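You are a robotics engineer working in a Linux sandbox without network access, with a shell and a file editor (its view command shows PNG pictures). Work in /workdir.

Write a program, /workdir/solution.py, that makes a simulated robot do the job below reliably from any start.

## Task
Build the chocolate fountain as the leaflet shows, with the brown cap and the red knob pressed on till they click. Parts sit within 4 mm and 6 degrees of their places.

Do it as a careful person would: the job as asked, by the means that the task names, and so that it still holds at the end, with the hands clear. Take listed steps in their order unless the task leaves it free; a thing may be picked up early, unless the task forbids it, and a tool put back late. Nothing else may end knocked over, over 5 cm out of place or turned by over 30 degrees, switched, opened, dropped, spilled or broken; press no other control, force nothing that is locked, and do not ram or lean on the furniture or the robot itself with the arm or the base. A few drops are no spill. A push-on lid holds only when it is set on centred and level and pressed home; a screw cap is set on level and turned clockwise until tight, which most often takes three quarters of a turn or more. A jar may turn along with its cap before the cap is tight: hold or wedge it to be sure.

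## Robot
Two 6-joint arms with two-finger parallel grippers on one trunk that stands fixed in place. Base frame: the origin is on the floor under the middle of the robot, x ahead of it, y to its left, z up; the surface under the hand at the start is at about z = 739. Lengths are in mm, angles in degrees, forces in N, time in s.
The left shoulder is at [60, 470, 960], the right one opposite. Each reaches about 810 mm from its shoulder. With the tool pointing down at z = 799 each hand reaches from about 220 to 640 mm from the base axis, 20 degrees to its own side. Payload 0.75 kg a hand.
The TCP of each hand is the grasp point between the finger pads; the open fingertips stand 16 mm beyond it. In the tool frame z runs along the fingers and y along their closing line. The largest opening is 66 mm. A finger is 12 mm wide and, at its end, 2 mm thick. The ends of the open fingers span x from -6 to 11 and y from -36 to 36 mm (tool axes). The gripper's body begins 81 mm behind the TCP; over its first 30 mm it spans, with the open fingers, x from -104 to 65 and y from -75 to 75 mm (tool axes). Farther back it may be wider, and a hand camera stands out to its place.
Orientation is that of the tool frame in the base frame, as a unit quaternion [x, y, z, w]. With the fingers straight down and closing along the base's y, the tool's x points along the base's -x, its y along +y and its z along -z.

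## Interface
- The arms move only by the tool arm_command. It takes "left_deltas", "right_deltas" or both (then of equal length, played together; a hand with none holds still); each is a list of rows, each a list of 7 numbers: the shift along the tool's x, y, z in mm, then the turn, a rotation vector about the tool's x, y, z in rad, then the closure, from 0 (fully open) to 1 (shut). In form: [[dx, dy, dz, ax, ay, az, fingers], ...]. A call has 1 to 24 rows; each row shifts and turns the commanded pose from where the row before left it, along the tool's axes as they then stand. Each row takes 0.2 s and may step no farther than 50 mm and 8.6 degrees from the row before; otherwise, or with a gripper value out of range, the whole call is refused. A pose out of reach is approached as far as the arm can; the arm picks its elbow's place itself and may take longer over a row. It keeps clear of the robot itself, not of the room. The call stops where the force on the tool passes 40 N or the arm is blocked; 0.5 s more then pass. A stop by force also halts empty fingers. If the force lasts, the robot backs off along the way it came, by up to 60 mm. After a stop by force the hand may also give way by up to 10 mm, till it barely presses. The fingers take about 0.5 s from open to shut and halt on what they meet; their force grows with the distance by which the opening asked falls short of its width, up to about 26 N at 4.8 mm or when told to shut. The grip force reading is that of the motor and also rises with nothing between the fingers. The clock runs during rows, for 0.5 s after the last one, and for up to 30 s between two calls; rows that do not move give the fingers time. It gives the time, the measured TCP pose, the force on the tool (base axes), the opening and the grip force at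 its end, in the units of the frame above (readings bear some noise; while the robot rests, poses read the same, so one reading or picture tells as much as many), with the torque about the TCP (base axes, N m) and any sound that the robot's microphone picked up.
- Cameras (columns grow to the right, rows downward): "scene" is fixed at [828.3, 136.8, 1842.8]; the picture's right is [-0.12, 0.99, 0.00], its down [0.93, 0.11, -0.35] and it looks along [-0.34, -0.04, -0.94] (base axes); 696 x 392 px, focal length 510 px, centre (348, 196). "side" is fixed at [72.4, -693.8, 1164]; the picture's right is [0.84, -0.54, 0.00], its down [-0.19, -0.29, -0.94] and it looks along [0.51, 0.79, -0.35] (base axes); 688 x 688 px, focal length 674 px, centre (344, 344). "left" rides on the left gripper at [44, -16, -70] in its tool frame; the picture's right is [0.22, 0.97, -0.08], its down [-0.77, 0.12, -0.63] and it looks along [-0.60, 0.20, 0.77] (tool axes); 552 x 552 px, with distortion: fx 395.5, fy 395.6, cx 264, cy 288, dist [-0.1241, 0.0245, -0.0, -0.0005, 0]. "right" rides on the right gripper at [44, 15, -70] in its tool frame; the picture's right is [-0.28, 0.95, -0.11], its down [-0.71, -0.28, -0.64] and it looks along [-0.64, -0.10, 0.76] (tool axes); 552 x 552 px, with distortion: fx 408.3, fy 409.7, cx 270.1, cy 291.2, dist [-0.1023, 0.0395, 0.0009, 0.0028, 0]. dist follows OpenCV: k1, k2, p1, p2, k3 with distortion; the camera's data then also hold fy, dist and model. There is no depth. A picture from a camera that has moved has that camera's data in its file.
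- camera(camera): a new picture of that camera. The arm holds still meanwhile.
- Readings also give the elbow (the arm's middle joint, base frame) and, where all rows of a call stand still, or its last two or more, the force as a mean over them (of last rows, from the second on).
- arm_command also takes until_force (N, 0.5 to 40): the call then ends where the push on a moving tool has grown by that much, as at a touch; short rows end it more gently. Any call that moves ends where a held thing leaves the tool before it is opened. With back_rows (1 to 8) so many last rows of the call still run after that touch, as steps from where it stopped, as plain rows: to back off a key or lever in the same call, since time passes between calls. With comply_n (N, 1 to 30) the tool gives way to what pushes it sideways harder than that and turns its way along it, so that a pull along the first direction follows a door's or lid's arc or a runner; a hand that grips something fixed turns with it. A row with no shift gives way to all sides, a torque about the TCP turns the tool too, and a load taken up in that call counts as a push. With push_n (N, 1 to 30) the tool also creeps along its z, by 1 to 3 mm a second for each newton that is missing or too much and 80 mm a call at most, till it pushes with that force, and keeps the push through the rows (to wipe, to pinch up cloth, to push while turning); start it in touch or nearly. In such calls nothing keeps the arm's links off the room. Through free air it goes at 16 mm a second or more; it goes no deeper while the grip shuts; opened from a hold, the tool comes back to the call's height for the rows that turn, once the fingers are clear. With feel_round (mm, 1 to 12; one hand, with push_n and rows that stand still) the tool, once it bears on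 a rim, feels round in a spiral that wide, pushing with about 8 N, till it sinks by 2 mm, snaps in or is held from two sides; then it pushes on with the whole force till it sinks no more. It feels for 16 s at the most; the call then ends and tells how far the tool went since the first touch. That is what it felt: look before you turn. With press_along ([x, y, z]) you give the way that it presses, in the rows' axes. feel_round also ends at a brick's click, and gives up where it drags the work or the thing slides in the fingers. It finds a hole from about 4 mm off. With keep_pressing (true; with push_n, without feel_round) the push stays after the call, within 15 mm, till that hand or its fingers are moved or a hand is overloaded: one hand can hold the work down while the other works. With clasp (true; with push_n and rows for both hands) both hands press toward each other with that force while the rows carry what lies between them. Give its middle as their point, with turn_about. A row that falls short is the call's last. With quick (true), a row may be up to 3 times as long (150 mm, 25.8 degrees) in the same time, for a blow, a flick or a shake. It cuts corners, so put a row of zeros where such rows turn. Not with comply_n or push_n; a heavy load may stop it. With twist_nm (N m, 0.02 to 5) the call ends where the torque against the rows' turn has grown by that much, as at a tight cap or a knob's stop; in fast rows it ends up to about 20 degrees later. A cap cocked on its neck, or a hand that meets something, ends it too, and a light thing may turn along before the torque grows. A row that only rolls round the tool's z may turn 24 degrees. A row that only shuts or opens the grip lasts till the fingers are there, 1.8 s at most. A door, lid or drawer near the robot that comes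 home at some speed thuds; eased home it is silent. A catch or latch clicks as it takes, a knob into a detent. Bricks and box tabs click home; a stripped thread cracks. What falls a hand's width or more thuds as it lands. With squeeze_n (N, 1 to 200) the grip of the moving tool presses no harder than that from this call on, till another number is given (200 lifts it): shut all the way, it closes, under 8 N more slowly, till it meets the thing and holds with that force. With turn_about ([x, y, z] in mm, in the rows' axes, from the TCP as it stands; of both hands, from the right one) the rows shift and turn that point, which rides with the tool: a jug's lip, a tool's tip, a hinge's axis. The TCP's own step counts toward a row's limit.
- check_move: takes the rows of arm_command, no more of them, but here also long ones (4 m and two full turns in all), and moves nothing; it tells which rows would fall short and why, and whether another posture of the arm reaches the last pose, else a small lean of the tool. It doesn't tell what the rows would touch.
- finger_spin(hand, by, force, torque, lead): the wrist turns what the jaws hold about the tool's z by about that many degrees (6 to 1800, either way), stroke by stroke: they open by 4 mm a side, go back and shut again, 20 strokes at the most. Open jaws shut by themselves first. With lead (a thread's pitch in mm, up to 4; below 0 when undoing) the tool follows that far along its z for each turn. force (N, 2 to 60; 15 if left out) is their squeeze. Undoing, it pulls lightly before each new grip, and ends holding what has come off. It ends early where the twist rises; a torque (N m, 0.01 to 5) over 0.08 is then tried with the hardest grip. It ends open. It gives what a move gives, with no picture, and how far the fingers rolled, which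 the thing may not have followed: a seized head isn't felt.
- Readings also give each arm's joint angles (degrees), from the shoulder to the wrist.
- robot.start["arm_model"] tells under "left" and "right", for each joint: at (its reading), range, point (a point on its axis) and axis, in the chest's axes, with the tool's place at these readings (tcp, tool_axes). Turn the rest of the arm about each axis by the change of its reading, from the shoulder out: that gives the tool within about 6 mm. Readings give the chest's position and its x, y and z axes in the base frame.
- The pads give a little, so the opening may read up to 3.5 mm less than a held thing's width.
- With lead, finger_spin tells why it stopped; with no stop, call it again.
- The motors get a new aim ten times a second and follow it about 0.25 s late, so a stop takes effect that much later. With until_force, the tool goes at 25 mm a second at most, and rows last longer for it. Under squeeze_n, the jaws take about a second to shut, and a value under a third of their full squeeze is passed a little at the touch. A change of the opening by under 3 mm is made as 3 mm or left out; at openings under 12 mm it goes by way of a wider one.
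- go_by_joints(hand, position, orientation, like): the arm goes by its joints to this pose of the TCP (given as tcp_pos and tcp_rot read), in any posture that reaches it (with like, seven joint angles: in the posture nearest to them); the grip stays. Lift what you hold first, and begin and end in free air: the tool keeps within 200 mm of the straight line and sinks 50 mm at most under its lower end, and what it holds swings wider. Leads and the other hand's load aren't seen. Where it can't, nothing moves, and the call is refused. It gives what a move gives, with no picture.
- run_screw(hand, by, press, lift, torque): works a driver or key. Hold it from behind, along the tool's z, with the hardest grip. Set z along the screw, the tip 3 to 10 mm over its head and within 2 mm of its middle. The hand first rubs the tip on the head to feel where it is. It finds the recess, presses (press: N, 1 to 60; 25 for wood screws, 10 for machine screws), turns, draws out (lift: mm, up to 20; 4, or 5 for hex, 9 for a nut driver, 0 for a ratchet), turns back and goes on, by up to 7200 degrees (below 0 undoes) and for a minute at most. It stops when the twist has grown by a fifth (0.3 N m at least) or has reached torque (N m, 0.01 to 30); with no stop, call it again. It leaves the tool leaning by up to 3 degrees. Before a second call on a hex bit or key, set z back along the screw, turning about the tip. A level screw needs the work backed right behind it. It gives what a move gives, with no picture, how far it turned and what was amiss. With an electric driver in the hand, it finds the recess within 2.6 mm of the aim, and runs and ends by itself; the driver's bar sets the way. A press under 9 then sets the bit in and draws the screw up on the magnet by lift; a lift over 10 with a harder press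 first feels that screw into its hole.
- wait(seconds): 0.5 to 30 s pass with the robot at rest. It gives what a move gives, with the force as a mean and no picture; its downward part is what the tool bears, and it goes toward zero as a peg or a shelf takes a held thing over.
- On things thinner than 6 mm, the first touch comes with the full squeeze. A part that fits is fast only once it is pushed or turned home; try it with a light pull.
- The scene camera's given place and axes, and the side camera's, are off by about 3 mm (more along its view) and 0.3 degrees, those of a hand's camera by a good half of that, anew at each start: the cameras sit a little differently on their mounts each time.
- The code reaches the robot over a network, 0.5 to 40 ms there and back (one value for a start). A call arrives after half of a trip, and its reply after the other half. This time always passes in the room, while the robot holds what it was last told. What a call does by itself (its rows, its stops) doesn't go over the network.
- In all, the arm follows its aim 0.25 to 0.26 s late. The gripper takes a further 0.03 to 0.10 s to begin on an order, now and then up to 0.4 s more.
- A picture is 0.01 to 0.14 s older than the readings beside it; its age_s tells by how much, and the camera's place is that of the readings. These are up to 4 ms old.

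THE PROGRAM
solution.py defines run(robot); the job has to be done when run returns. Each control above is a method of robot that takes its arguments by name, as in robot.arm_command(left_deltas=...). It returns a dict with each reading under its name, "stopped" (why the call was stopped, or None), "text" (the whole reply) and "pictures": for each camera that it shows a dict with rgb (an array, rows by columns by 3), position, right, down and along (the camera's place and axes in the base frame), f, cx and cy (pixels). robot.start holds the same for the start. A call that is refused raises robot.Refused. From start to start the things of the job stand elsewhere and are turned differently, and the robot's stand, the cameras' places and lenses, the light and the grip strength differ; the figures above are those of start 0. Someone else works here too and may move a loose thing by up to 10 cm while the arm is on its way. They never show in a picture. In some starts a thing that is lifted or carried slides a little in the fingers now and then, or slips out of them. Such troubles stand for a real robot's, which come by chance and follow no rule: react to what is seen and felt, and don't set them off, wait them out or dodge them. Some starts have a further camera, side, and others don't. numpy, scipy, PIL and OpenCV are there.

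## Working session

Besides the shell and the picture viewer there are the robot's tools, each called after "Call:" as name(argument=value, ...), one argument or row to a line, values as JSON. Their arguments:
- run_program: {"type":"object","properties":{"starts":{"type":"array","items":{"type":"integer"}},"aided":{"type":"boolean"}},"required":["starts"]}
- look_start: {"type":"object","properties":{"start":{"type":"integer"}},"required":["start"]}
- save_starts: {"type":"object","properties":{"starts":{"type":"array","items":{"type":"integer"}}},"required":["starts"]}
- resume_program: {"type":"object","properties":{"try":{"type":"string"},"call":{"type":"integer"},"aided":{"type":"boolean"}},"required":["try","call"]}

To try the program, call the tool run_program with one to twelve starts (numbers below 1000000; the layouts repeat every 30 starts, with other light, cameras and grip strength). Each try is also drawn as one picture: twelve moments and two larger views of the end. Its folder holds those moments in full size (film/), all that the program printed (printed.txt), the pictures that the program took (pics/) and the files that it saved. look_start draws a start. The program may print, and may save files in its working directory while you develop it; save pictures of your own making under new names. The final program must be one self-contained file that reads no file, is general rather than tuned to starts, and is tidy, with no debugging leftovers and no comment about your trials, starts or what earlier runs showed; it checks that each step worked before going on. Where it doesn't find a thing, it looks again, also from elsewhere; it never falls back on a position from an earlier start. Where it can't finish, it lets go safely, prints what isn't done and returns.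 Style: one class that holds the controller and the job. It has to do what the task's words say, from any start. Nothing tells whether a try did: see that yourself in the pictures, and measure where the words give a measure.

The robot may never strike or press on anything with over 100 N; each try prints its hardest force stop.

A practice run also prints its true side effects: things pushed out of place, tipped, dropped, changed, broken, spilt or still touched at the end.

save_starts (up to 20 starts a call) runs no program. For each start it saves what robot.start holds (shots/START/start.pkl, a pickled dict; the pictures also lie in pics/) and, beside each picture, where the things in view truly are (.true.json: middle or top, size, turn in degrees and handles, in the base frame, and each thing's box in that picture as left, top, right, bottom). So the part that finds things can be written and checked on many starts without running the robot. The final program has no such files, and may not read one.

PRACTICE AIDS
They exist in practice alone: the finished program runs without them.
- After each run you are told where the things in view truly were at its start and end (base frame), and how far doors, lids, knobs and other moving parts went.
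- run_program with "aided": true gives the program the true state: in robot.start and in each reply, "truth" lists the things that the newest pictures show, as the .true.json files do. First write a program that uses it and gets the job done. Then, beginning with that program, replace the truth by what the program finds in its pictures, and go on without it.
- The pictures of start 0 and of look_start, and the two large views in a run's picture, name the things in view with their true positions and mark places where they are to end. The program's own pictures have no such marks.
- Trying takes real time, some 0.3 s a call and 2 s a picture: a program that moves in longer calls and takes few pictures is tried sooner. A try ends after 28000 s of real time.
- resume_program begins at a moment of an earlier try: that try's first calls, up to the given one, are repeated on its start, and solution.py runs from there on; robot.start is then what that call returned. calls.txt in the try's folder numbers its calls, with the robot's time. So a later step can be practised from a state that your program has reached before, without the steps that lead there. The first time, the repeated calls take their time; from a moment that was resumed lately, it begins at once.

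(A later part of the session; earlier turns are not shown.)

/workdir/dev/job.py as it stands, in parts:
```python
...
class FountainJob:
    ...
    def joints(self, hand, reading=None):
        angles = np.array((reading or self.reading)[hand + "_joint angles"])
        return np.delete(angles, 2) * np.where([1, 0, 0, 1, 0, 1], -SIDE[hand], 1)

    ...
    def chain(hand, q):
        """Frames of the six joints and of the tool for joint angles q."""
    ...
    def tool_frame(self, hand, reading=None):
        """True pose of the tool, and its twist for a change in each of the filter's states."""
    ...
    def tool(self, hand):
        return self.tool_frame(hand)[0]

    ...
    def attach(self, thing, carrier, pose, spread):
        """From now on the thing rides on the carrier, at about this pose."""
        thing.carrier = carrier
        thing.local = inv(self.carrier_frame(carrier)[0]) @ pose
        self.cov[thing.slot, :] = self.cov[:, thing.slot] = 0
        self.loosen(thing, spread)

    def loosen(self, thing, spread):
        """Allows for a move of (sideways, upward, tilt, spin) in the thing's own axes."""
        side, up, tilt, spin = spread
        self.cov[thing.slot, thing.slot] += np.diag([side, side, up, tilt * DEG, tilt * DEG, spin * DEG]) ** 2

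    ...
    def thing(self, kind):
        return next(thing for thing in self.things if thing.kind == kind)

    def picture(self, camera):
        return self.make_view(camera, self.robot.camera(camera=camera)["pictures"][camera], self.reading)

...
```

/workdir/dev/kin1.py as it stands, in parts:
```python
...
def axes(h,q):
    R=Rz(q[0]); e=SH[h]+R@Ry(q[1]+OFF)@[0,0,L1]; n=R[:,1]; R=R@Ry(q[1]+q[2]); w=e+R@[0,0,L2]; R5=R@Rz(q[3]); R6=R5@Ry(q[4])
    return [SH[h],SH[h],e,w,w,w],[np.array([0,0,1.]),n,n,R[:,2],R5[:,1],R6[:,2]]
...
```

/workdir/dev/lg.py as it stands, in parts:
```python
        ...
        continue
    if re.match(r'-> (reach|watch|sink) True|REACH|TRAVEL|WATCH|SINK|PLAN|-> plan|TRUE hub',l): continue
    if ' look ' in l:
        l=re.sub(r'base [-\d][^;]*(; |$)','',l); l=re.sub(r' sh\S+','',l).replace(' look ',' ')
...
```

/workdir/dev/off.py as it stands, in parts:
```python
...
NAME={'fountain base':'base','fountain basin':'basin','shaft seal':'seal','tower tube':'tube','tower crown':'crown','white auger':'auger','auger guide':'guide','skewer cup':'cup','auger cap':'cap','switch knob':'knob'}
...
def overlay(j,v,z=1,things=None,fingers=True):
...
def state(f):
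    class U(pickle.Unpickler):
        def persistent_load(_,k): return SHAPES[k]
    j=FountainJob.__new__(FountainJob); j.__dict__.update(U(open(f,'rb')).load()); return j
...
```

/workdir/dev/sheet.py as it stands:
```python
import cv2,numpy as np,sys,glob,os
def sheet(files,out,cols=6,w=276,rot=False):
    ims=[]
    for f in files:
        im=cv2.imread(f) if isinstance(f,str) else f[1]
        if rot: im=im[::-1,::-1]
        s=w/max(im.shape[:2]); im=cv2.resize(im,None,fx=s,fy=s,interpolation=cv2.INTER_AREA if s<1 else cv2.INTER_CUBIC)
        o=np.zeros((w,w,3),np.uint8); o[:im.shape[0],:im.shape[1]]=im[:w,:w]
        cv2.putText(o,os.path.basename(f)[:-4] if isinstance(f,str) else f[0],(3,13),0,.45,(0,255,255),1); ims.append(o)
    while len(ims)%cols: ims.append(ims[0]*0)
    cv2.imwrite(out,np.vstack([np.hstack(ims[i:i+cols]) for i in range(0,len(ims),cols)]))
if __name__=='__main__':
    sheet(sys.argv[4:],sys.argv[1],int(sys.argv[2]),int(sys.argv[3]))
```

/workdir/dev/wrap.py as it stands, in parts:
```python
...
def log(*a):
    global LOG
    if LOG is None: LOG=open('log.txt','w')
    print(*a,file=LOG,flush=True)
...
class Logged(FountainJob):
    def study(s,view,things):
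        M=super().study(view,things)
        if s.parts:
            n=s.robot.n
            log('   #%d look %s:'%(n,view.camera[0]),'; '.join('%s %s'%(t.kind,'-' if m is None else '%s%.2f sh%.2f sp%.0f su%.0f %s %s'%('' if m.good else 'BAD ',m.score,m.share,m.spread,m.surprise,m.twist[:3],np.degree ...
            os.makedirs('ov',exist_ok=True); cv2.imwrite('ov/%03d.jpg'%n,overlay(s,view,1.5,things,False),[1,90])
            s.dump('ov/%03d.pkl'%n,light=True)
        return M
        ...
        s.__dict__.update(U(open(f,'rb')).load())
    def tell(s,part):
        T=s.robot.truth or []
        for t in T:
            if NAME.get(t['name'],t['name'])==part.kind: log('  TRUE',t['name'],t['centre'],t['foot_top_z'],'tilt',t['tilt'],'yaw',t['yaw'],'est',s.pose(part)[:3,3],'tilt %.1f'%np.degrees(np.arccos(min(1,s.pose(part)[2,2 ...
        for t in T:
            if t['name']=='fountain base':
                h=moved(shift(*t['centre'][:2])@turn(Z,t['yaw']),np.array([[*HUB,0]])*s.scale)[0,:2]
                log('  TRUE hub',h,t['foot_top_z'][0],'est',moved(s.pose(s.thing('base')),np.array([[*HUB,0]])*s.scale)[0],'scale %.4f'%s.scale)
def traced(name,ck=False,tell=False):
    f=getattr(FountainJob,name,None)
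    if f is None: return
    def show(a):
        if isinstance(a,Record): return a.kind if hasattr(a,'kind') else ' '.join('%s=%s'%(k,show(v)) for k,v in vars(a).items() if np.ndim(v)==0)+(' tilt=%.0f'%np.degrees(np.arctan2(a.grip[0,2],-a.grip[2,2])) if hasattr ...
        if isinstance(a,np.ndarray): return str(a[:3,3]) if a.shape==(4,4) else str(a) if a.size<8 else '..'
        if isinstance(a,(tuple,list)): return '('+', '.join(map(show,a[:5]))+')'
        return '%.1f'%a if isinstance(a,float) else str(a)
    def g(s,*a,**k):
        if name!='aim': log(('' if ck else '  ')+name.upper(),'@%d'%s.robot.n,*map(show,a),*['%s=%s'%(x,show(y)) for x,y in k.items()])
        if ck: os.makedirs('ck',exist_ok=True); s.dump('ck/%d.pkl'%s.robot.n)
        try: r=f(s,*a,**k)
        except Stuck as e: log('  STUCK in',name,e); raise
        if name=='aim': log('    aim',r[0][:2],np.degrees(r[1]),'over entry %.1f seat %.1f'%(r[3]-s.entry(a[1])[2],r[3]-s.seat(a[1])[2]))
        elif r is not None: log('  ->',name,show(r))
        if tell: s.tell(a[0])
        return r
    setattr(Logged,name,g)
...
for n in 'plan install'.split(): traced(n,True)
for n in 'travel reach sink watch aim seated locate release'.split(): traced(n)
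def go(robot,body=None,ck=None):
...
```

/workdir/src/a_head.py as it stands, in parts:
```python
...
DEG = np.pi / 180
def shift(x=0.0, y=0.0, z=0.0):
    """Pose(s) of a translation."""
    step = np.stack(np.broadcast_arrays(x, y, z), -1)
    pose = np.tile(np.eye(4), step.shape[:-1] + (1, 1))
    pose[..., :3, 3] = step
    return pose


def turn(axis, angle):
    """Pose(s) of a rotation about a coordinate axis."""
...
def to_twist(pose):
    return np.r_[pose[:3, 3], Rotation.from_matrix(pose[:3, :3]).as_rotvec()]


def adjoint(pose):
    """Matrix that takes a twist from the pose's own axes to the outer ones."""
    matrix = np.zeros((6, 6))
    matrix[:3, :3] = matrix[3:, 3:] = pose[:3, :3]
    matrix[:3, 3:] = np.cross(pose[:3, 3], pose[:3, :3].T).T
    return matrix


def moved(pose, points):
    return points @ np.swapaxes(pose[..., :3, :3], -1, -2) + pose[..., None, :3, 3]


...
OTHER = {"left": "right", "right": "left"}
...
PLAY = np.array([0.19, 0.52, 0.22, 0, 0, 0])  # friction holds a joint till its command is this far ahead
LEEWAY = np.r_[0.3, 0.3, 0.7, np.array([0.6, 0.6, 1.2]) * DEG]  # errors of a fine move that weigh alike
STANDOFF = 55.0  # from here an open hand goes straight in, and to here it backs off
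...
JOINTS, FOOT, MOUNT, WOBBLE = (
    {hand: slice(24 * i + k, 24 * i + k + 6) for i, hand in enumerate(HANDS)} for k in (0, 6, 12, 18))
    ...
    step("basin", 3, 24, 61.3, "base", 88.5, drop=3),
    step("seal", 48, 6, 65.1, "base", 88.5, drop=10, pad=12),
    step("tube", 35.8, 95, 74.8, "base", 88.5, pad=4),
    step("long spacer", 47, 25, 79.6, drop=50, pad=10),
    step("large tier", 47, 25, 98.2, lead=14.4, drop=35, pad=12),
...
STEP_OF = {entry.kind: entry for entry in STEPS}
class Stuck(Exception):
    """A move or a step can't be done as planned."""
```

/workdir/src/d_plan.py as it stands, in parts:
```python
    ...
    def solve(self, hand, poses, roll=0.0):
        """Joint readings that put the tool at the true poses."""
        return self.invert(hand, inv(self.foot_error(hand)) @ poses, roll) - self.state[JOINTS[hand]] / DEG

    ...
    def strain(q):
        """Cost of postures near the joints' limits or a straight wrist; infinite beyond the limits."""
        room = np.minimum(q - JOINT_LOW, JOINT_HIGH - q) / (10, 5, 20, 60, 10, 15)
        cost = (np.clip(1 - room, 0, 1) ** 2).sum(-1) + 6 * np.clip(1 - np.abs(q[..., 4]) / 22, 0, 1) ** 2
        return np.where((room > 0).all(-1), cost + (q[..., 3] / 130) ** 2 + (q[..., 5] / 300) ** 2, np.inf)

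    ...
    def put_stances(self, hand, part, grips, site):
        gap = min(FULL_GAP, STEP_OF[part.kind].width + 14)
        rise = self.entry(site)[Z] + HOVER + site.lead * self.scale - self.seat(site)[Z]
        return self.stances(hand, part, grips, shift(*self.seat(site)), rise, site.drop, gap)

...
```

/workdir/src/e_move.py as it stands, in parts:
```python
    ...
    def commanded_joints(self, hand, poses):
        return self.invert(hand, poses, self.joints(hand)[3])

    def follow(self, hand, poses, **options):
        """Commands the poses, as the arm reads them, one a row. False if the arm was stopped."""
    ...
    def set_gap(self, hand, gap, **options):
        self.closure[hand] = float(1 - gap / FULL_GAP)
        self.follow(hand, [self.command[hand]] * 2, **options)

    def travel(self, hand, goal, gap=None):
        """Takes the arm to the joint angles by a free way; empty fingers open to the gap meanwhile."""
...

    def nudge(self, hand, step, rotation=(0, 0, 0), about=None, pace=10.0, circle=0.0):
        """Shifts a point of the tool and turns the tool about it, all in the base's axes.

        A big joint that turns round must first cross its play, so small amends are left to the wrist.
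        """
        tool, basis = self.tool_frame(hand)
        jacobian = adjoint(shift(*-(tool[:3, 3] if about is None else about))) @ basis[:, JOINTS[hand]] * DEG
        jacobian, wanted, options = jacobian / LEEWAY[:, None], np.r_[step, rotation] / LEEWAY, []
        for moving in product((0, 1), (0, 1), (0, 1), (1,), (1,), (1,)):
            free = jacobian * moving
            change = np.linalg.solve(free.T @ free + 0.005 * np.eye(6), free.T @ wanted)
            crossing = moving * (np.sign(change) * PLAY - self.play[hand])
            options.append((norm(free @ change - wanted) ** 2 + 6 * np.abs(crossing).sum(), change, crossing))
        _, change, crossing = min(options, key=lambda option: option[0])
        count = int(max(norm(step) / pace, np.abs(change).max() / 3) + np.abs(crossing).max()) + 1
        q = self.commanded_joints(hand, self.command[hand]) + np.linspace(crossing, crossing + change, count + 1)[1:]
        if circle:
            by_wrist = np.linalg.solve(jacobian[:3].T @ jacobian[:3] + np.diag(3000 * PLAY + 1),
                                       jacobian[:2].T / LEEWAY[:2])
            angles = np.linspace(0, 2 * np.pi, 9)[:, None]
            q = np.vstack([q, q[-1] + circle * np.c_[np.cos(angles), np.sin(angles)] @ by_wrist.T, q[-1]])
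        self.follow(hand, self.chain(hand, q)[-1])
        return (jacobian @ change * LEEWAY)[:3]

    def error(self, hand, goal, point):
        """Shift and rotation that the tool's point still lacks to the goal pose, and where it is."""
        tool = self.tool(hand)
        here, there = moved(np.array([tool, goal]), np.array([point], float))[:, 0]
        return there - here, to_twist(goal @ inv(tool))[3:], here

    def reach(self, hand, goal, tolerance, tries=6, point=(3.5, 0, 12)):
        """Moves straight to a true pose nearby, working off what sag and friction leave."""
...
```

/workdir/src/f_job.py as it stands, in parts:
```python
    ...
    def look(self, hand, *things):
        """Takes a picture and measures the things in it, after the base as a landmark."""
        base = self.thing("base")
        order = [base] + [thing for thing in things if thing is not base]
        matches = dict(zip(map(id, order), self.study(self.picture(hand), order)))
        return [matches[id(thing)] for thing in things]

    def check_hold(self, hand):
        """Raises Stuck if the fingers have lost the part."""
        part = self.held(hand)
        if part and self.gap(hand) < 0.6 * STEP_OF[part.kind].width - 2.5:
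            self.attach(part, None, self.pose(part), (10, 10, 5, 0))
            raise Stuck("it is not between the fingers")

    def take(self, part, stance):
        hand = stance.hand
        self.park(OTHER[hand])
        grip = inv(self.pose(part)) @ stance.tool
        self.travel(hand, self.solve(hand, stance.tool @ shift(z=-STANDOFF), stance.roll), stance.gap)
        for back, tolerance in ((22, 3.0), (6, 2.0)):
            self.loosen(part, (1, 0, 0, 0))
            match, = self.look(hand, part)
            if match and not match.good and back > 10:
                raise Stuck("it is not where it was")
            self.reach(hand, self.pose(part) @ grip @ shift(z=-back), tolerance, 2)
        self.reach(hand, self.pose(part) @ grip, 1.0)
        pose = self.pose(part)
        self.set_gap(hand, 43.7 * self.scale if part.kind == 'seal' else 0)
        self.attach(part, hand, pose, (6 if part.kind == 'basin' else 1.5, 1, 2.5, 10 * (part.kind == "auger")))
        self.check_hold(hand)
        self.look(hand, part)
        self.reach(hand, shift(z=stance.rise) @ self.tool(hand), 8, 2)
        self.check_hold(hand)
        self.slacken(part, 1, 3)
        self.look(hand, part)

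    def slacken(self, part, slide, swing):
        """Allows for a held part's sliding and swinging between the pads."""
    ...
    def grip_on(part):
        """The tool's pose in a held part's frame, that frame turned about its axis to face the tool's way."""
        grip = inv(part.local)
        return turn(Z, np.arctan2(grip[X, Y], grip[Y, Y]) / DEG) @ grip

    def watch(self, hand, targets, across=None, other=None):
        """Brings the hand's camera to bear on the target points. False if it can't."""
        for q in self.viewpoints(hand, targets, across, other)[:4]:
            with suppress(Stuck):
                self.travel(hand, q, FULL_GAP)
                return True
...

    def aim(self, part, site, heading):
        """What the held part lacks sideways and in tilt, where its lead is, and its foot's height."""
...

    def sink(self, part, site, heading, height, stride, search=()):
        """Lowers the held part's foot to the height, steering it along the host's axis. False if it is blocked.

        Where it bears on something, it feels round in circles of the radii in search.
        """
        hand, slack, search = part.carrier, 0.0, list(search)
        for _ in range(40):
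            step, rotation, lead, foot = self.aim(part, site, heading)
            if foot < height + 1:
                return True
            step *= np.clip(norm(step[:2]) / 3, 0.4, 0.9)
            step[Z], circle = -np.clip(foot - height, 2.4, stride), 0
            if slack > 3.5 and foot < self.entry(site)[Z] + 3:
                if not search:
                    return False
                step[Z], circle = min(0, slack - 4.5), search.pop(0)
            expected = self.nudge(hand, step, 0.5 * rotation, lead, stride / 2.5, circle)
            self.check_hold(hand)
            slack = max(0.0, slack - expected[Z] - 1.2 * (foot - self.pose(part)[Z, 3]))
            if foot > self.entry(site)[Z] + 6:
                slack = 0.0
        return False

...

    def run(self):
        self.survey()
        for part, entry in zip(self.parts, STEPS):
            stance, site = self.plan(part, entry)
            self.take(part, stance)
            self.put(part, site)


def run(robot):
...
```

Call:
run_program(
  starts=[2,5],
  aided=true,
)

```text
start 2: the program ran to its end; ended at 288 s after 236 calls; force stops 0; side effects: fo tube is still touched; picture: runs/018_start2/film.png
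truly, at the start (base frame, mm): fountain base middle [463.0, -12.0, 788.0], turned -180.0 degrees; fountain basin middle [417.0, 218.0, 761.0], turned -169.0 degrees; shaft seal middle [278.0, 436.0, 749.0], turned 39.0 degrees; tower tube middle [573.0, 245.0, 809.0], turned 10.0 degrees; long spacer middle [409.0, 426.0, 761.0], turned -147.0 degrees; large tier middle [456.0, -260.0, 758.0], turned -110.0 degrees; short spacer middle [588.0, 442.0, 756.0], turned -38.0 degrees; medium tier middle [391.0, -410.0, 758.0], turned 159.0 degrees; short spacer middle [665.0, 243.0, 756.0], turned -117.0 degrees; small tier middle [667.0, -382.0, 758.0], turned -42.0 degrees; tower crown middle [690.0, -492.0, 757.0], turned 53.0 degrees; white auger middle [559.0, 159.0, 834.0], turned 103.0 degrees; auger guide middle [290.0, -114.0, 759.0], turned -15.0 degrees; skewer cup middle [597.0, -217.0, 778.0], turned 22.0 degrees; auger cap middle [315.0, 9.0, 754.0], turned -1.0 degrees; switch knob middle [309.0, -172.0, 752.0], turned 27.0 degrees
truly, at the end (base frame, mm): fountain base middle [463.0, -12.0, 788.0], turned -180.0 degrees; fountain basin middle [509.0, -13.0, 822.0], turned 127.0 degrees; shaft seal middle [508.0, -12.0, 824.0], turned 111.0 degrees; tower tube middle [505.0, -9.0, 895.0], turned -15.0 degrees; long spacer middle [409.0, 426.0, 761.0], turned -147.0 degrees; large tier middle [456.0, -260.0, 758.0], turned -110.0 degrees; short spacer middle [588.0, 442.0, 756.0], turned -38.0 degrees; medium tier middle [391.0, -410.0, 758.0], turned 159.0 degrees; short spacer middle [665.0, 243.0, 756.0], turned -117.0 degrees; small tier middle [667.0, -382.0, 758.0], turned -42.0 degrees; tower crown middle [690.0, -492.0, 757.0], turned 53.0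 degrees; white auger middle [559.0, 159.0, 834.0], turned 103.0 degrees; auger guide middle [290.0, -114.0, 759.0], turned -15.0 degrees; skewer cup middle [597.0, -217.0, 778.0], turned 22.0 degrees; auger cap middle [315.0, 9.0, 754.0], turned -1.0 degrees; switch knob middle [309.0, -172.0, 752.0], turned 27.0 degrees
job.Stuck: it is blocked

start 5: the program ran to its end; ended at 283 s after 241 calls; force stops 0; side effects: fo tube is still touched; picture: runs/018_start5/film.png
truly, at the start (base frame, mm): fountain base middle [460.0, -32.0, 778.0], turned -80.0 degrees; fountain basin middle [385.0, 193.0, 751.0], turned -75.0 degrees; shaft seal middle [343.0, 382.0, 739.0], turned -23.0 degrees; tower tube middle [575.0, 191.0, 800.0], turned -140.0 degrees; long spacer middle [663.0, -337.0, 751.0], turned -166.0 degrees; large tier middle [357.0, -277.0, 748.0], turned 149.0 degrees; short spacer middle [406.0, 335.0, 746.0], turned -99.0 degrees; medium tier middle [445.0, -416.0, 748.0], turned -177.0 degrees; short spacer middle [476.0, 441.0, 746.0], turned 42.0 degrees; small tier middle [475.0, -240.0, 748.0], turned 121.0 degrees; tower crown middle [617.0, 316.0, 747.0], turned -25.0 degrees; white auger middle [732.0, 416.0, 824.0], turned 39.0 degrees; auger guide middle [332.0, 9.0, 749.0], turned 0.0 degrees; skewer cup middle [499.0, -325.0, 768.0], turned -40.0 degrees; auger cap middle [574.0, -51.0, 744.0], turned -82.0 degrees; switch knob middle [320.0, -149.0, 743.0], turned 166.0 degrees
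truly, at the end (base frame, mm): fountain base middle [460.0, -32.0, 778.0], turned -80.0 degrees; fountain basin middle [453.0, 12.0, 812.0], turned -115.0 degrees; shaft seal middle [452.0, 13.0, 817.0], turned 3.0 degrees; tower tube middle [451.0, 15.0, 901.0], turned -169.0 degrees; long spacer middle [663.0, -337.0, 751.0], turned -166.0 degrees; large tier middle [357.0, -277.0, 748.0], turned 149.0 degrees; short spacer middle [406.0, 335.0, 746.0], turned -99.0 degrees; medium tier middle [445.0, -416.0, 748.0], turned -177.0 degrees; short spacer middle [476.0, 441.0, 746.0], turned 42.0 degrees; small tier middle [475.0, -240.0, 748.0], turned 121.0 degrees; tower crown middle [617.0, 316.0, 747.0], turned -25.0 degrees; white auger middle [732.0, 416.0, 824.0], turned 39.0 degrees; auger guide middle [332.0, 9.0, 749.0], turned 0.0 degrees; skewer cup middle [499.0, -325.0, 768.0], turned -40.0 degrees; auger cap middle [574.0, -51.0, 744.0], turned -82.0 degrees; switch knob middle [320.0, -149.0, 743.0], turned 166.0 degrees
job.Stuck: it is blocked
```

```bash
cd /workdir; python3 dev/lg.py 018:2 | sed -n '/TAKE.*seal/,$p' | head -48 | cut -c1-330; python3 dev/lg.py 018:5 | sed -n '/PUT.*seal/,$p' | grep -E "TRUE|TAKE|\|" | head -16| cut -c1-330
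```

```text
TAKE @87 seal hand=left cost=0.4 roll=-29.4 drop=0.0 heading=-120 rise=35 gap=66.0 tilt=23
#90 l: seal 0.87 sp4 su1 [1. 0.1 -0.2] [-0.1 0.]
#93 l: seal 0.80 sp4 su0 [0.5 -0. 0.1] [-0.1 0.]
#99 l: seal 0.69 sp7 su16 [-1.1 -3. -3.4] [-1.6 1.6]
#101 l: seal 0.72 sp4 su1 [-0.1 -0.4 -0.5] [-0.9 0.5]
TRUE shaft seal [276.0, 438.0, 783.0] [778.0, 788.0] tilt 1 yaw 39.0 est [269.5 440.4 774.] tilt 2.7
PUT @101 seal seal
#104 l: seal 0.69 sp3 su0 [-0.2 -0.3 -0.3] [-0.9 0.4]
#106 r: seal BAD 0.35 sp1 su3 [-0.1 -0.6 0.6] [0.2 0.]
#107 l: seal 0.69 (29.7|-1.3,-0.5) (24.2|-0.5,-1.6) (22.3|-1.6,-0.5) (15.2|0.,-0.3) (12.1|0.4,-0.5)
#112 r: seal BAD 0.24
#113 l: seal 0.65 (12.1|0.3,-0.5) (9.6|-0.2,0.6) (8.6|-0.3,0.7) (3.8|0.3,0.2)
#117 r: seal BAD 0.19 sp1 su1 [-0.3 0. -0.4] [-0.1 -0.1]
#118 l: seal 0.67 (3.9|0.3,0.1) (3.9|-0.2,0.7) (1.7|-0.8,1.2) (-3.2|0.2,0.) (-4.7|1.1,-0.4) (-6.2|0.1,0.5)
#124 r: seal BAD 0.16 sp1 su1 [0.3 0.4 0.] [0.2 -0.3]
#125 l: seal 0.50 sp2 su15 [0.1 0. -0.6] [-3. 1.4] (-6.7|0.1,0.4) (-9.0|-0.3,0.) (-9.5|-2.,1.5 F8) (-11.0|-3.3,1.6 F7) (-10.8|-3.5,0.9 F5)
-> sink False
#130 r: seal BAD 0.23 sp1 su1 [0.2 0.6 -0.3] [0.2 -0.2]
#131 l: seal BAD 0.35 sp2 su5 [0.6 1. -0.4] [1.5 -0.5] <#132 gap 61.9 0.1 left hand out of reach, approached as far as the arm can: row 1 (row 1: the arm is stretched; short by 0.0 mm >
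#135 r: seal BAD 0.40 sp4 su15 [2.1 1.5 7.9] [-2.4 -2.6]
#136 l: seal BAD 0.45 sp5 su3 [-0.4 -0.6 4.5] [0.9 -1.2]
TRUE shaft seal [507.0, -11.0, 831.0] [819.0, 844.0] tilt 14 yaw 112.0 est [508.1 -4.4 808.5] tilt 0.0
TAKE @136 tube hand=left cost=0.0 roll=3.6 drop=0.0 heading=-20 rise=35 gap=61.8 tilt=30
#139 l: tube 0.80 sp3 su0 [-0.3 0.4 -0.1] [0.1 0.]
#142 l: tube 0.78 sp3 su0 [-0.2 0.2 0.] [0.1 0.]
#146 l: tube 0.81 sp21 su3 [2.2 0.2 0.9] [0.4 -0.1]
#149 l: tube 0.82 sp6 su0 [0.8 -0.2 0.2] [-0.1 -0.2]
TRUE tower tube [573.0, 244.0, 845.0] [780.0, 911.0] tilt 1 yaw 10.0 est [569.4 254. 780.2] tilt 0.3
PUT @149 tube tube
#151 l: tube 0.81 sp5 su0 [-0.2 0.2 -0.4] [0. 0.]
#153 r: tube 0.67 sp1 su11 [2. -0.9 0.2] [-0.1 -0.4]
#154 l: tube 0.79 (19.3|9.9,-6.3) (12.4|1.7,-3.6)
#156 r: tube 0.66
#157 l: tube 0.68 (12.5|1.6,-3.3) (11.3|-0.9,0.6) (9.8|-1.,1.7) (8.6|-1.3,3.) (8.3|1.7,0.4) (8.2|1.5,0.5) (5.5|0.1,1.1)
#164 r: tube 0.52 sp0 su6 [0.4 -0.3 0.1] [-0.1 -0.1]
#165 l: tube 0.49 (5.5|-0.2,1.5) (3.9|-0.4,1.5) (3.9|-1.2,2.) (3.8|-2.2,3.) (3.7|-1.5,2.4 F7) (3.4|-0.2,0.5 F8) (3.3|0.2,0.2 F6) (3.0|0.3,0.5 F9) (1.4|0.,0.9 F9) (-1.1|-1.3,1.5 F10) (-1.5|-0.1,-0.1 F10) (-2.1|-1.,0.8 F8)
-> sink False
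#177 r: tube 0.66 sp1 su4 [0.9 -1.2 0.4] [-0.8 -0.8]
#178 l: tube 0.79
#180 r: tube BAD 0.31
#181 l: tube BAD 0.41 (1.9|9.1,-8.6)
#182 r: tube BAD 0.30
#183 l: tube 0.42 (1.9|9.,-8.6)
#184 r: tube BAD 0.31
#185 l: tube 0.44 (1.9|8.8,-8.6) (-0.4|3.6,-3.4) (1.4|-3.9,2.3) (-1.2|-0.3,-0.1) (-1.3|-0.2,-0.3) (-1.3|-0.9,0.9) (-1.5|-1.2,1.2)
-> sink False
#192 r: tube 0.68 sp1 su2 [1.2 -1. 0.2] [-0.6 -0.8]
#193 l: tube 0.80 sp1 su2 [-0.1 0.4 0.2] [0.3 0.1]
#109 l: seal 0.64 (28.8|-1.4,-2.3) (23.3|0.1,0.2) (20.1|-1.2,1.8) (17.9|-0.8,1.5) (11.7|-0.4,0.4)
#115 l: seal 0.52 (11.7|-0.4,0.4) (8.5|0.2,-0.2) (6.0|0.6,-0.4)
#119 l: seal 0.60 (5.9|0.6,-0.4) (4.4|0.3,-0.1) (0.2|0.5,-0.4) (-2.5|1.1,-1.) (-3.9|0.6,-0.4) (-6.5|0.7,-0.3)
#126 l: seal 0.45 sp2 su14 [0.3 -1.4 1.2] [-2.8 -0.5] (-5.4|-0.3,0.8) (-8.9|-1.7,0.7) (-9.0|-2.1,1.3 F7) (-9.7|-2.4,2.1 F9) (-9.8|-2.2,1.8 F8)
TRUE shaft seal [451.0, 15.0, 823.0] [811.0, 835.0] tilt 12 yaw 5.0 est [454.4 11.4 799.4] tilt 0.0
TAKE @137 tube hand=left cost=0.0 roll=-1.3 drop=0.0 heading=-30 rise=35 gap=61.8 tilt=23
TRUE tower tube [576.0, 193.0, 835.0] [770.0, 901.0] tilt 0 yaw -139.0 est [577.8 191.5 770.8] tilt 0.3
#158 l: tube 0.73 (30.9|-1.4,0.2) (24.7|-0.5,-0.7) (19.4|-1.3,-1.3) (16.2|-1.2,0.) (12.8|-0.8,0.)
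#164 l: tube 0.71 (12.7|-0.8,0.1) (10.7|0.2,0.9) (9.8|-0.1,0.8) (8.3|-0.8,1.9) (6.2|-0.7,1.7 F5)
#170 l: tube 0.64 (6.2|-1.,2.) (6.2|-1.3,2.3 F7) (6.1|-1.1,2.2 F8) (5.8|0.2,0.5 F9) (5.8|0.3,0.4 F9) (5.7|0.4,0.3 F10) (5.6|0.4,0.5 F10) (5.2|-0.7,1.5 F12) (5.0|-1.7,2.4 F12) (0.1|-0.7,1.1 F12) (-0.1|-0.5,1. F12) (-0.3|-0.2,0.7 F12) (-1.0|0.5,0.8 F12)
#187 l: tube BAD 0.31 (0.5|8.7,-9.6)
#189 l: tube BAD 0.32 (0.5|8.7,-9.6)
#191 l: tube BAD 0.32 (0.5|8.7,-9.6) (0.6|1.3,-0.8) (0.4|1.1,-0.) (0.7|-2.8,3.4) (0.6|-2.6,-0.6) (0.3|-0.2,-0.9)
#201 l: tube BAD 0.38 sp2 su3 [0.4 0.4 0.] [0.2 -0.4] (15.9|1.7,-4.3) (15.6|-1.1,-0.8) (16.1|-2.,0.2) (10.8|0.2,-0.8)
#206 l: tube BAD 0.40 (10.9|-0.2,-0.4) (10.3|-1.1,1.) (6.8|1.2,-0.1)
#210 l: tube BAD 0.40 (6.8|1.,-0.) (6.1|0.1,0.8) (3.7|-0.4,1.4) (0.6|0.7,-0.) (0.6|0.7,0.) (0.0|0.3,0.5) (-0.2|-2.4,2.9) (-0.4|-0.9,1.4) (-0.8|-0.5,1.3 F6)
```

```bash
cd /workdir; grep -h "out of reach" runs/018_start2/log.txt | cut -c1-330 | head -3; r=runs/018_start2/ov; python3 dev/sheet.py tmp/a.png 4 400 $r/118.jpg $r/125.jpg $r/131.jpg $r/136.jpg $r/106.jpg $r/135.jpg $r/154.jpg $r/177.jpg
```

```text
   #132 t169 l 2r [505.6 -18.  846.7] F [ 5.3 -5.7 -0.5] gap 61.9 0.1   left hand out of reach, approached as far as the arm can: row 1 (row 1: the arm is stretched; short by 0.0 mm and 3.0 degrees)
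```

View /workdir/tmp/a.png

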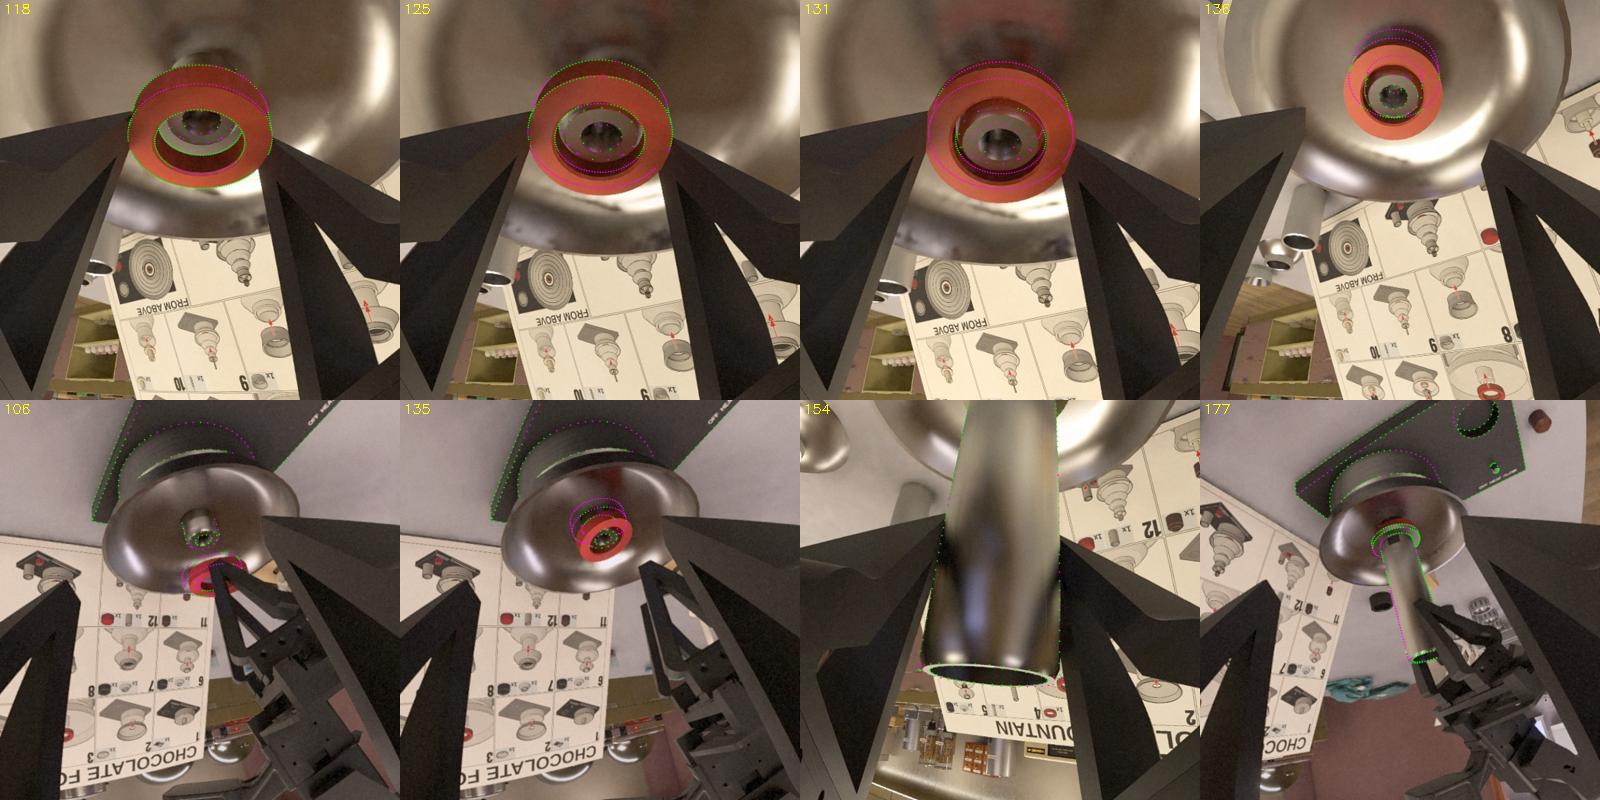

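```bash
cd /workdir; export OMP_NUM_THREADS=1; cat > dev/t17.py <<'E'
from off import *
for s in (2,5):
    last=None
    for f in sorted(glob.glob(f'runs/018_start{s}/ov/*.pkl')):
        j=state(f); n=int(f[-7:-4])
        if n<112: continue
        o=[(t['name'][-4:],t['centre'],t['tilt'],t['yaw'],t['size']) for t in j.truth if t['name'] in('shaft seal','tower tube') and t['centre'][1]<100]
        if o!=last and n<215 and j.pic[0]=='right': print(n,j.joints('left')[1:3],*o)
        last=o if j.pic[0]=='right' else last
E
python3 dev/t17.py | sed 's/\.0//g'; grep -h "look" runs/018_start[25]/log.txt | grep -E "base (BAD )?[0-9.]+ sh[0-9.]+ sp([1-9]|[0-9][0-9])" | cut -d';' -f1 | cut -c1-100
```

```text
112 [58.9 31.9] ('seal', [505, -9, 853], 5, 110, [46, 48, 10])
117 [59.2 33. ] ('seal', [505, -10, 845], 5, 110, [46, 48, 10])
124 [60.6 32. ] ('seal', [505, -10, 835], 5, 111, [46, 48, 10])
130 [65.6 22.7] ('seal', [506, -11, 831], 14, 112, [46, 48, 10])
135 [51.8 39.4] ('seal', [507, -11, 831], 14, 112, [46, 48, 10])
153 [40.5 54.4] ('seal', [507, -11, 831], 14, 112, [46, 48, 10]) ('tube', [498, -6, 917], 0, -15, [49, 52, 130])
156 [43.  51.1] ('seal', [507, -11, 831], 14, 112, [46, 48, 10]) ('tube', [506, -9, 910], 1, -15, [49, 52, 130])
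164 [45.  48.7] ('seal', [507, -12, 832], 3, 112, [46, 48, 10]) ('tube', [508, -14, 903], 1, -14, [49, 52, 130])
177 [46.  48.1] ('seal', [508, -12, 826], 1, 112, [46, 48, 10]) ('tube', [508, -14, 896], 1, -14, [49, 52, 130])
180 [46.3 45.8] ('seal', [508, -12, 826], 3, 112, [46, 48, 10]) ('tube', [503, -8, 899], 3, -14, [49, 52, 130])
192 [48.3 43.3] ('seal', [508, -12, 826], 1, 112, [46, 48, 10]) ('tube', [509, -15, 896], 1, -15, [49, 52, 130])
195 [48.  41.6] ('seal', [508, -12, 826], 1, 112, [46, 48, 10]) ('tube', [505, -10, 904], 1, -15, [49, 52, 130])
203 [48.6 40.8] ('seal', [508, -12, 826], 1, 112, [46, 48, 10]) ('tube', [508, -12, 904], 1, -15, [49, 52, 130])
214 [49.8 40.1] ('seal', [508, -12, 825], 1, 112, [46, 48, 10]) ('tube', [509, -14, 895], 1, -15, [49, 52, 130])
114 [51.6 46.9] ('seal', [450, 15, 844], 5, 6, [46, 48, 10])
118 [52.1 46.9] ('seal', [449, 16, 838], 6, 7, [46, 48, 10])
125 [53.4 46.8] ('seal', [449, 16, 826], 4, 5, [46, 48, 10])
131 [55.3 43.9] ('seal', [451, 15, 823], 12, 5, [46, 48, 10])
157 [37.8 56.5] ('seal', [451, 15, 823], 12, 5, [46, 48, 10]) ('tube', [454, 13, 919], 0, -160, [49, 52, 130])
163 [37.9 59.9] ('seal', [451, 15, 823], 12, 5, [46, 48, 10]) ('tube', [453, 13, 900], 0, -160, [49, 52, 130])
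169 [38.  60.9] ('seal', [451, 14, 824], 1, 4, [46, 48, 10]) ('tube', [453, 11, 894], 1, -160, [49, 52, 130])
183 [38.3 61.7] ('seal', [452, 13, 818], 3, 3, [46, 48, 10]) ('tube', [452, 11, 889], 3, -165, [49, 52, 130])
186 [39.3 58.8] ('seal', [452, 13, 818], 4, 3, [46, 48, 10]) ('tube', [446, 19, 889], 3, -167, [49, 52, 130])
197 [41.7 54.6] ('seal', [452, 13, 818], 4, 3, [46, 48, 10]) ('tube', [454, 12, 889], 4, -167, [49, 52, 130])
200 [41.8 51.3] ('seal', [452, 13, 818], 4, 3, [46, 48, 10]) ('tube', [452, 15, 904], 3, -168, [49, 52, 130])
205 [42.6 50.7] ('seal', [452, 13, 818], 4, 3, [46, 48, 10]) ('tube', [454, 12, 899], 3, -168, [49, 52, 130])
209 [43.  50.7] ('seal', [452, 13, 818], 4, 3, [46, 48, 10]) ('tube', [453, 11, 895], 2, -168, [49, 52, 130])
   #55 look l: base 0.84 sh0.26 sp1 su2 [0.3 0.5 0.4] [ 0.1 -0. ]
   #57 look r: base 0.82 sh0.70 sp2 su3 [-0.4 -1.4  1.3] [-0.2  0.1]
   #87 look l: base 0.72 sh0.31 sp1 su0 [0.  0.  0.1] [ 0. -0.]
   #106 look r: base 0.69 sh0.35 sp1 su0 [-0.3 -0.2  0.1] [-0.  0.]
   #153 look r: base 0.73 sh0.59 sp1 su1 [-0.1 -0.5  0.2] [-0.1  0. ]
   #45 look l: base 0.72 sh0.29 sp1 su1 [-0.3  0.1  0.4] [ 0. -0.]
   #48 look l: base 0.76 sh0.23 sp1 su7 [-0.5  0.1 -0.4] [0. 0.]
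   #56 look l: base 0.81 sh0.21 sp1 su2 [-0.2 -0.5 -0.1] [ 0. -0.]
   #58 look r: base 0.84 sh0.55 sp2 su1 [-0.5  0.3  0.7] [0.1 0.1]
   #59 look l: base 0.82 sh0.21 sp1 su0 [ 0.  0. -0.] [ 0. -0.]
   #65 look l: base 0.79 sh0.22 sp1 su3 [-0.   0.2  0. ] [0. 0.]
   #84 look l: base 0.66 sh0.24 sp1 su1 [ 0.  -0.1 -0.1] [ 0. -0.]
   #88 look l: base 0.78 sh0.30 sp1 su1 [0.1 0.1 0.1] [ 0. -0.]
   #91 look l: base 0.82 sh0.77 sp1 su1 [ 0.5 -0.1  1.1] [-0.1 -0.1]
   #94 look l: base 0.72 sh0.47 sp1 su2 [ 0.2 -0.1  1.1] [-0.  -0.1]
   #103 look l: base 0.76 sh0.44 sp1 su0 [ 0.1 -0.2  0.3] [-0. -0.]
   #108 look r: base 0.78 sh0.57 sp1 su1 [ 0.2 -0.2  0.5] [0. 0.]
   #137 look l: base 0.72 sh0.16 sp1 su1 [-0.2 -0.1  0.1] [-0. -0.]
   #155 look l: base 0.86 sh0.13 sp1 su1 [-0.2 -0.4 -0.1] [-0.1  0. ]
   #157 look r: base 0.77 sh0.68 sp1 su0 [-0.2  0.  -0. ] [0. 0.]
```

```bash
cd /workdir; python3 - <<'E'
p='src/e_move.py'; s=open(p).read()
a=s.index('    def nudge('); b=s.index('    def error(')
s=s[:a]+'''    def jacobian(self, hand, point):
        """Shift of a point that rides with the tool, and the tool's rotation, for a degree of each joint."""
        return adjoint(shift(*-point)) @ self.tool_frame(hand)[1][:, JOINTS[hand]] * DEG

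    def turn_joints(self, hand, changes):
        """Commands rows of changes of the joint angles, each counted from the present command."""
        return self.follow(hand, self.chain(hand, self.commanded_joints(hand, self.command[hand]) + changes)[-1])

    def lead(self, hand):
        """How far the joints' command is ahead of them."""
        return self.commanded_joints(hand, self.command[hand]) - self.joints(hand)

    def relax(self, hand, lead):
        """Takes the push off the arm by going back to a lead that it had in free air."""
        play = self.play[hand]
        self.turn_joints(hand, np.linspace(0, lead - play - self.lead(hand), 4)[1:])
        self.play[hand] = 0 * play

    def nudge(self, hand, step, rotation, point, pace=10.0):
        """Shifts a point of the tool and turns the tool about it, in the base's axes. Gives the shift to expect.

        A big joint that turns round must first cross its play, so small amends are left to the wrist.
        """
        jacobian, wanted, options = self.jacobian(hand, point), np.r_[step, rotation] / LEEWAY, []
        for moving in product((0, 1), (0, 1), (0, 1), (1,), (1,), (1,)):
            free = jacobian * moving / LEEWAY[:, None]
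            change = np.linalg.solve(free.T @ free + 0.005 * np.eye(6), free.T @ wanted)
            crossing = moving * (np.sign(change) * PLAY - self.play[hand])
            options.append((norm(free @ change - wanted) ** 2 + 6 * np.abs(crossing).sum(), change, crossing))
        _, change, crossing = min(options, key=lambda option: option[0])
        count = int(max(norm(step) / pace, np.abs(change).max() / 3) + np.abs(crossing).max()) + 1
        self.turn_joints(hand, np.linspace(crossing, crossing + change, count + 1)[1:])
        return jacobian[:3] @ change

    def jiggle(self, hand, point, radius):
        """Leads a point of the tool to and fro in a level star, by the wrist alone."""
        sideways = self.jacobian(hand, point)[:2] * (0, 0, 0, 1, 1, 0)
        by_wrist = np.linalg.solve(sideways.T @ sideways + 0.3 * np.eye(6), sideways.T)
        star = np.pad(radius * turn(Z, 100 * radius + np.arange(7) * 154)[:, :2, X], ((1, 1), (0, 0)))
        legs = np.linspace(star[:-1], star[1:], int(radius) + 2, axis=1)[:, 1:]
        self.turn_joints(hand, legs.reshape(-1, 2) @ by_wrist.T)

'''+s[b:]
open(p,'w').write(s)
p='src/d_plan.py'; s=open(p).read()
s=s.replace('/ (10, 5, 20, 60, 10, 15)','/ (10, 8, 30, 60, 10, 15)').replace('cost = (np.clip(1 - room, 0, 1) ** 2).sum(-1) +','cost = np.clip(1 - room, 0, 1) ** 2 @ (1, 1, 3, 1, 1, 1) +')
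open(p,'w').write(s)
p='src/a_head.py'; s=open(p).read()
s=s.replace('48, 6, 65.1','48, 6, 64.4').replace('95, 74.8','95, 74.1').replace('25, 79.6, drop','25, 78.9, drop').replace('98.2','97.3').replace('126.2','125.3').replace('135.8','135.0').replace('163.8','163.0').replace('173.3','172.6').replace('201.3','200.6').replace('200.2','199.5')
open(p,'w').write(s)
p='src/f_job.py'; s=open(p).read()
s=s.replace("43.7 * self.scale","44.8 * self.scale")
a=s.index('    def sink('); b=s.index('    def run(self')
s=s[:a]+'''    def sink(self, part, site, heading, height, stride, search=(), push=4.0):
        """Lowers the held part's foot to the height, steering it along the host's axis. False if it is blocked.

        Once the command is `push` beyond where it bears on something, it jiggles by the radii in search.
        """
        hand, slack, search = part.carrier, 0.0, list(search)
        for _ in range(40):
            step, rotation, point, foot = self.aim(part, site, heading)
            if foot < height + 1:
                return True
            step *= np.clip(norm(step[:2]) / 3, 0.4, 0.9)
            step[Z] = -np.clip(foot - height, 2.4, stride) * (slack < push)
            if slack > push and not search:
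                return False
            expected = self.nudge(hand, step, 0.5 * rotation, point, stride / 2.5)
            if slack > push:
                self.jiggle(hand, point, search.pop(0))
            self.check_hold(hand)
            slack = max(0.0, slack - expected[Z] - 1.2 * (foot - self.pose(part)[Z, 3]))
        return False

    def likeliest(self, thing, guesses, views):
        """Settles on the guess (carrier, pose, spread) that the views bear out best, and gives its score."""
        state, cov, poses = self.state, self.cov, [other.local for other in self.things]

        def try_out(guess):
            self.state, self.cov = state.copy(), cov.copy()
            for other, pose in zip(self.things, poses):
                other.local = pose
            self.attach(thing, *guess)
            matches = [match for view in views for match in self.study(view, [thing]) if match]
            return sum(match.score * match.share for match in matches) / (0.05 + sum(match.share for match in matches))

        return try_out(max(guesses, key=try_out))

    def close_on(self, hand, part):
        pose = self.pose(part)
        self.set_gap(hand, 44.8 * self.scale if part.kind == "seal" else 0)
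        self.attach(part, hand, pose, (6 if part.kind == "basin" else 1.5, 0.7, 1.5, 10 * (part.kind == "auger")))
        self.check_hold(hand)

    def release(self, part, site, gap, cameras):
        """Opens the fingers and sees where the part has come to rest. True if it sits in its place."""
        hand, base, seat = part.carrier, self.thing("base"), self.seat(site)
        pose, spin = self.pose(part), 20 * (part.kind == "auger")
        self.set_gap(hand, gap)
        home, way = shift(*seat) @ turn(Z, np.arctan2(pose[Y, X], pose[X, X]) / DEG), pose[Z, 3] - seat[Z]
        guesses = [(base, home, (1.2, 1.5, 1.5, spin)), (base, pose, (1.5, 2, 5, spin)),
                   (base, shift(z=way / 2) @ home, (1.2, 1 + way / 3, 4, spin))]
        score = self.likeliest(part, guesses, [self.picture(camera) for camera in cameras])
        miss = to_twist(inv(home) @ self.pose(part))
        return abs(miss[Z]) < 2.5 and norm(miss[3:5]) < 4 * DEG

    def put(self, part, site):
        hand, observer = part.carrier, OTHER[part.carrier]
        host, clicks = self.thing(site.host), self.clicks
        stance, = self.put_stances(hand, part, self.grip_on(part)[None], site)
        if np.isinf(stance.cost):
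            raise Stuck("it can't be set in as it is held")
        postures = self.solve(hand, np.array([shift(z=stance.rise - stance.drop) @ stance.tool, stance.tool,
                                              stance.tool @ shift(z=-STANDOFF)]), stance.roll)
        self.travel(hand, postures[0])
        self.slacken(part, 1, 2)
        self.look(hand, part, host)
        rim = turn(Z, np.arange(0, 360, 30))[:, :3, X] * min(part.radius + 2, 26)
        entry = self.entry(site)
        targets = np.vstack([rim + entry + (0, 0, z) for z in (-8, 0, 8)])
        across = entry - (self.tool(hand) @ self.mounts[hand])[:3, 3]
        cameras = [observer, hand] if self.watch(observer, targets, across, postures) else [hand]
        end = self.seat(site)[Z] + stance.drop
        for attempt in range(4):
            for above in (13, 6):
                for camera in cameras:
                    self.look(camera, part, host)
                if above == 6 and part.height > 100:
                    self.watch(observer, targets, entry - (self.tool(observer) @ self.mounts[observer])[:3, 3], postures)
                    self.look(observer, part, host)
                self.sink(part, site, stance.heading, self.entry(site)[Z] + above, above / 2.5, push=8)
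            for camera in cameras:
                self.look(camera, part, host)
            lead = self.lead(hand)
            done = self.sink(part, site, stance.heading, max(end, self.entry(site)[Z] - 7), 2.5, (1.5, 2.5, 3.5))
            self.slacken(part, 0.5, 2)
            if site.host != "base":
                self.loosen(host, (0.2, 0, 0.5, 0))
            for camera in cameras:
                self.look(camera, part, host)
            if done:
                break
            self.relax(hand, lead)
            self.reach(hand, shift(z=22) @ self.tool(hand), 4)
        else:
            raise Stuck("it is blocked")
        for attempt in range(4):
            self.sink(part, site, stance.heading, end - 3 * (stance.drop == 0), 6, (1.5, 2.0))
            if site.click:
                for _ in range(12):
                    if self.clicks > clicks:
                        break
                    step, rotation, point, foot = self.aim(part, site, stance.heading)
                    self.nudge(hand, (*0.7 * step[:2], -3), 0.5 * rotation, point, 1.5)
            self.relax(hand, lead)
            height = self.pose(part)[Z, 3]
            if self.release(part, site, stance.gap, cameras) or attempt == 3 or site.click:
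                break
            self.reach(hand, shift(z=self.pose(part)[Z, 3] - height) @ self.tool(hand), 1.5)
            self.close_on(hand, part)
            self.look(hand, part)
        self.reach(hand, self.tool(hand) @ shift(z=-STANDOFF), 10, 2)
        if site.host != "base":
            self.loosen(host, (0.3, 0, 0.3, 0))
        self.loosen(part, (0.5, 1, 1, 0))
        for camera in cameras:
            self.look(camera, part, host)

'''+s[b:]
a=s.index("        pose = self.pose(part)\n        self.set_gap(hand, 44.8"); b=s.index("        self.look(hand, part)\n        self.reach(hand, shift(z=stance.rise)")
s=s[:a]+"        self.close_on(hand, part)\n"+s[b:]
open(p,'w').write(s)
p='dev/wrap.py'; s=open(p).read()
s=s.replace("'travel reach sink watch aim seated locate release'.split(): traced(n)","'travel reach sink watch aim seated locate jiggle likeliest'.split(): traced(n)\ntraced('release',tell=True)")
s=s.replace("        if s.parts:\n","        if s.parts and not getattr(s,'mute',0):\n")
s=s.replace("        try: r=f(s,*a,**k)\n","        if name=='likeliest': s.mute=1\n        try: r=f(s,*a,**k); s.mute=0\n")
s=s.replace("return '%.1f'%a if","return '%.2f'%a if")
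s=s.replace("        if tell: s.tell(a[0])","        if name=='likeliest':\n            for i,v in enumerate(a[2][::-1]): cv2.imwrite('ov/%03d.jpg'%(s.robot.n-i),overlay(s,v,1.5,[a[0]],False),[1,90])\n        if tell: s.tell(a[0])")
a=s.index("    def tell("); b=s.index("def traced")
s=s[:a]+'''    def tell(s,part):
        T=s.robot.truth or []
        B=[t for t in T if t['name']=='fountain base']
        if B: s.robot.base=B[0]
        if not T: return
        b=s.robot.base; F=shift(*b['centre'][:2],b['foot_top_z'][0])@turn(Z,b['yaw']); at=np.r_[STEP_OF[part.kind].at,0]*s.scale
        P=s.pose(part); h=part.height*s.scale/2; est=(P@shift(z=h))[:3,3]-moved(s.pose(s.thing('base')),at[None])[0]-(0,0,h)
        C=[(np.array(t['centre'])-moved(F,at[None])[0]-(0,0,h),t) for t in T if NAME.get(t['name'],t['name'])==part.kind]
        if C:
            d,t=min(C,key=lambda c:norm(c[0]-est))
            log('  TRUE',part.kind,d/s.scale,'tilt',t['tilt'],'yaw',round((t['yaw']-b['yaw'])%36),'est',est/s.scale,'tilt %.1f'%np.degrees(np.arccos(min(1,P[2,2]))))
'''+s[b:]
open(p,'w').write(s)
p='dev/lg.py'; s=open(p).read()
s=s.replace("|TRUE hub'","|TRUE hub|LIKELIEST|RELEASE'").replace("    if ' look ' in l:","    if l.startswith('JIGGLE'): out+=' J'; continue\n    if l.startswith('->'): out+=' '+l; continue\n    if ' look ' in l:")
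s=s.replace("    out+='\\n'+l\n","        if '-v' not in sys.argv: l=re.sub(r' sp\\d+ su[0-9] \\[.*?\\] \\[.*?\\]','',l); out+=' '+l; continue\n    out+='\\n'+l\n")
open(p,'w').write(s)
E
dev/mk.sh
```

```text
(no output)
```

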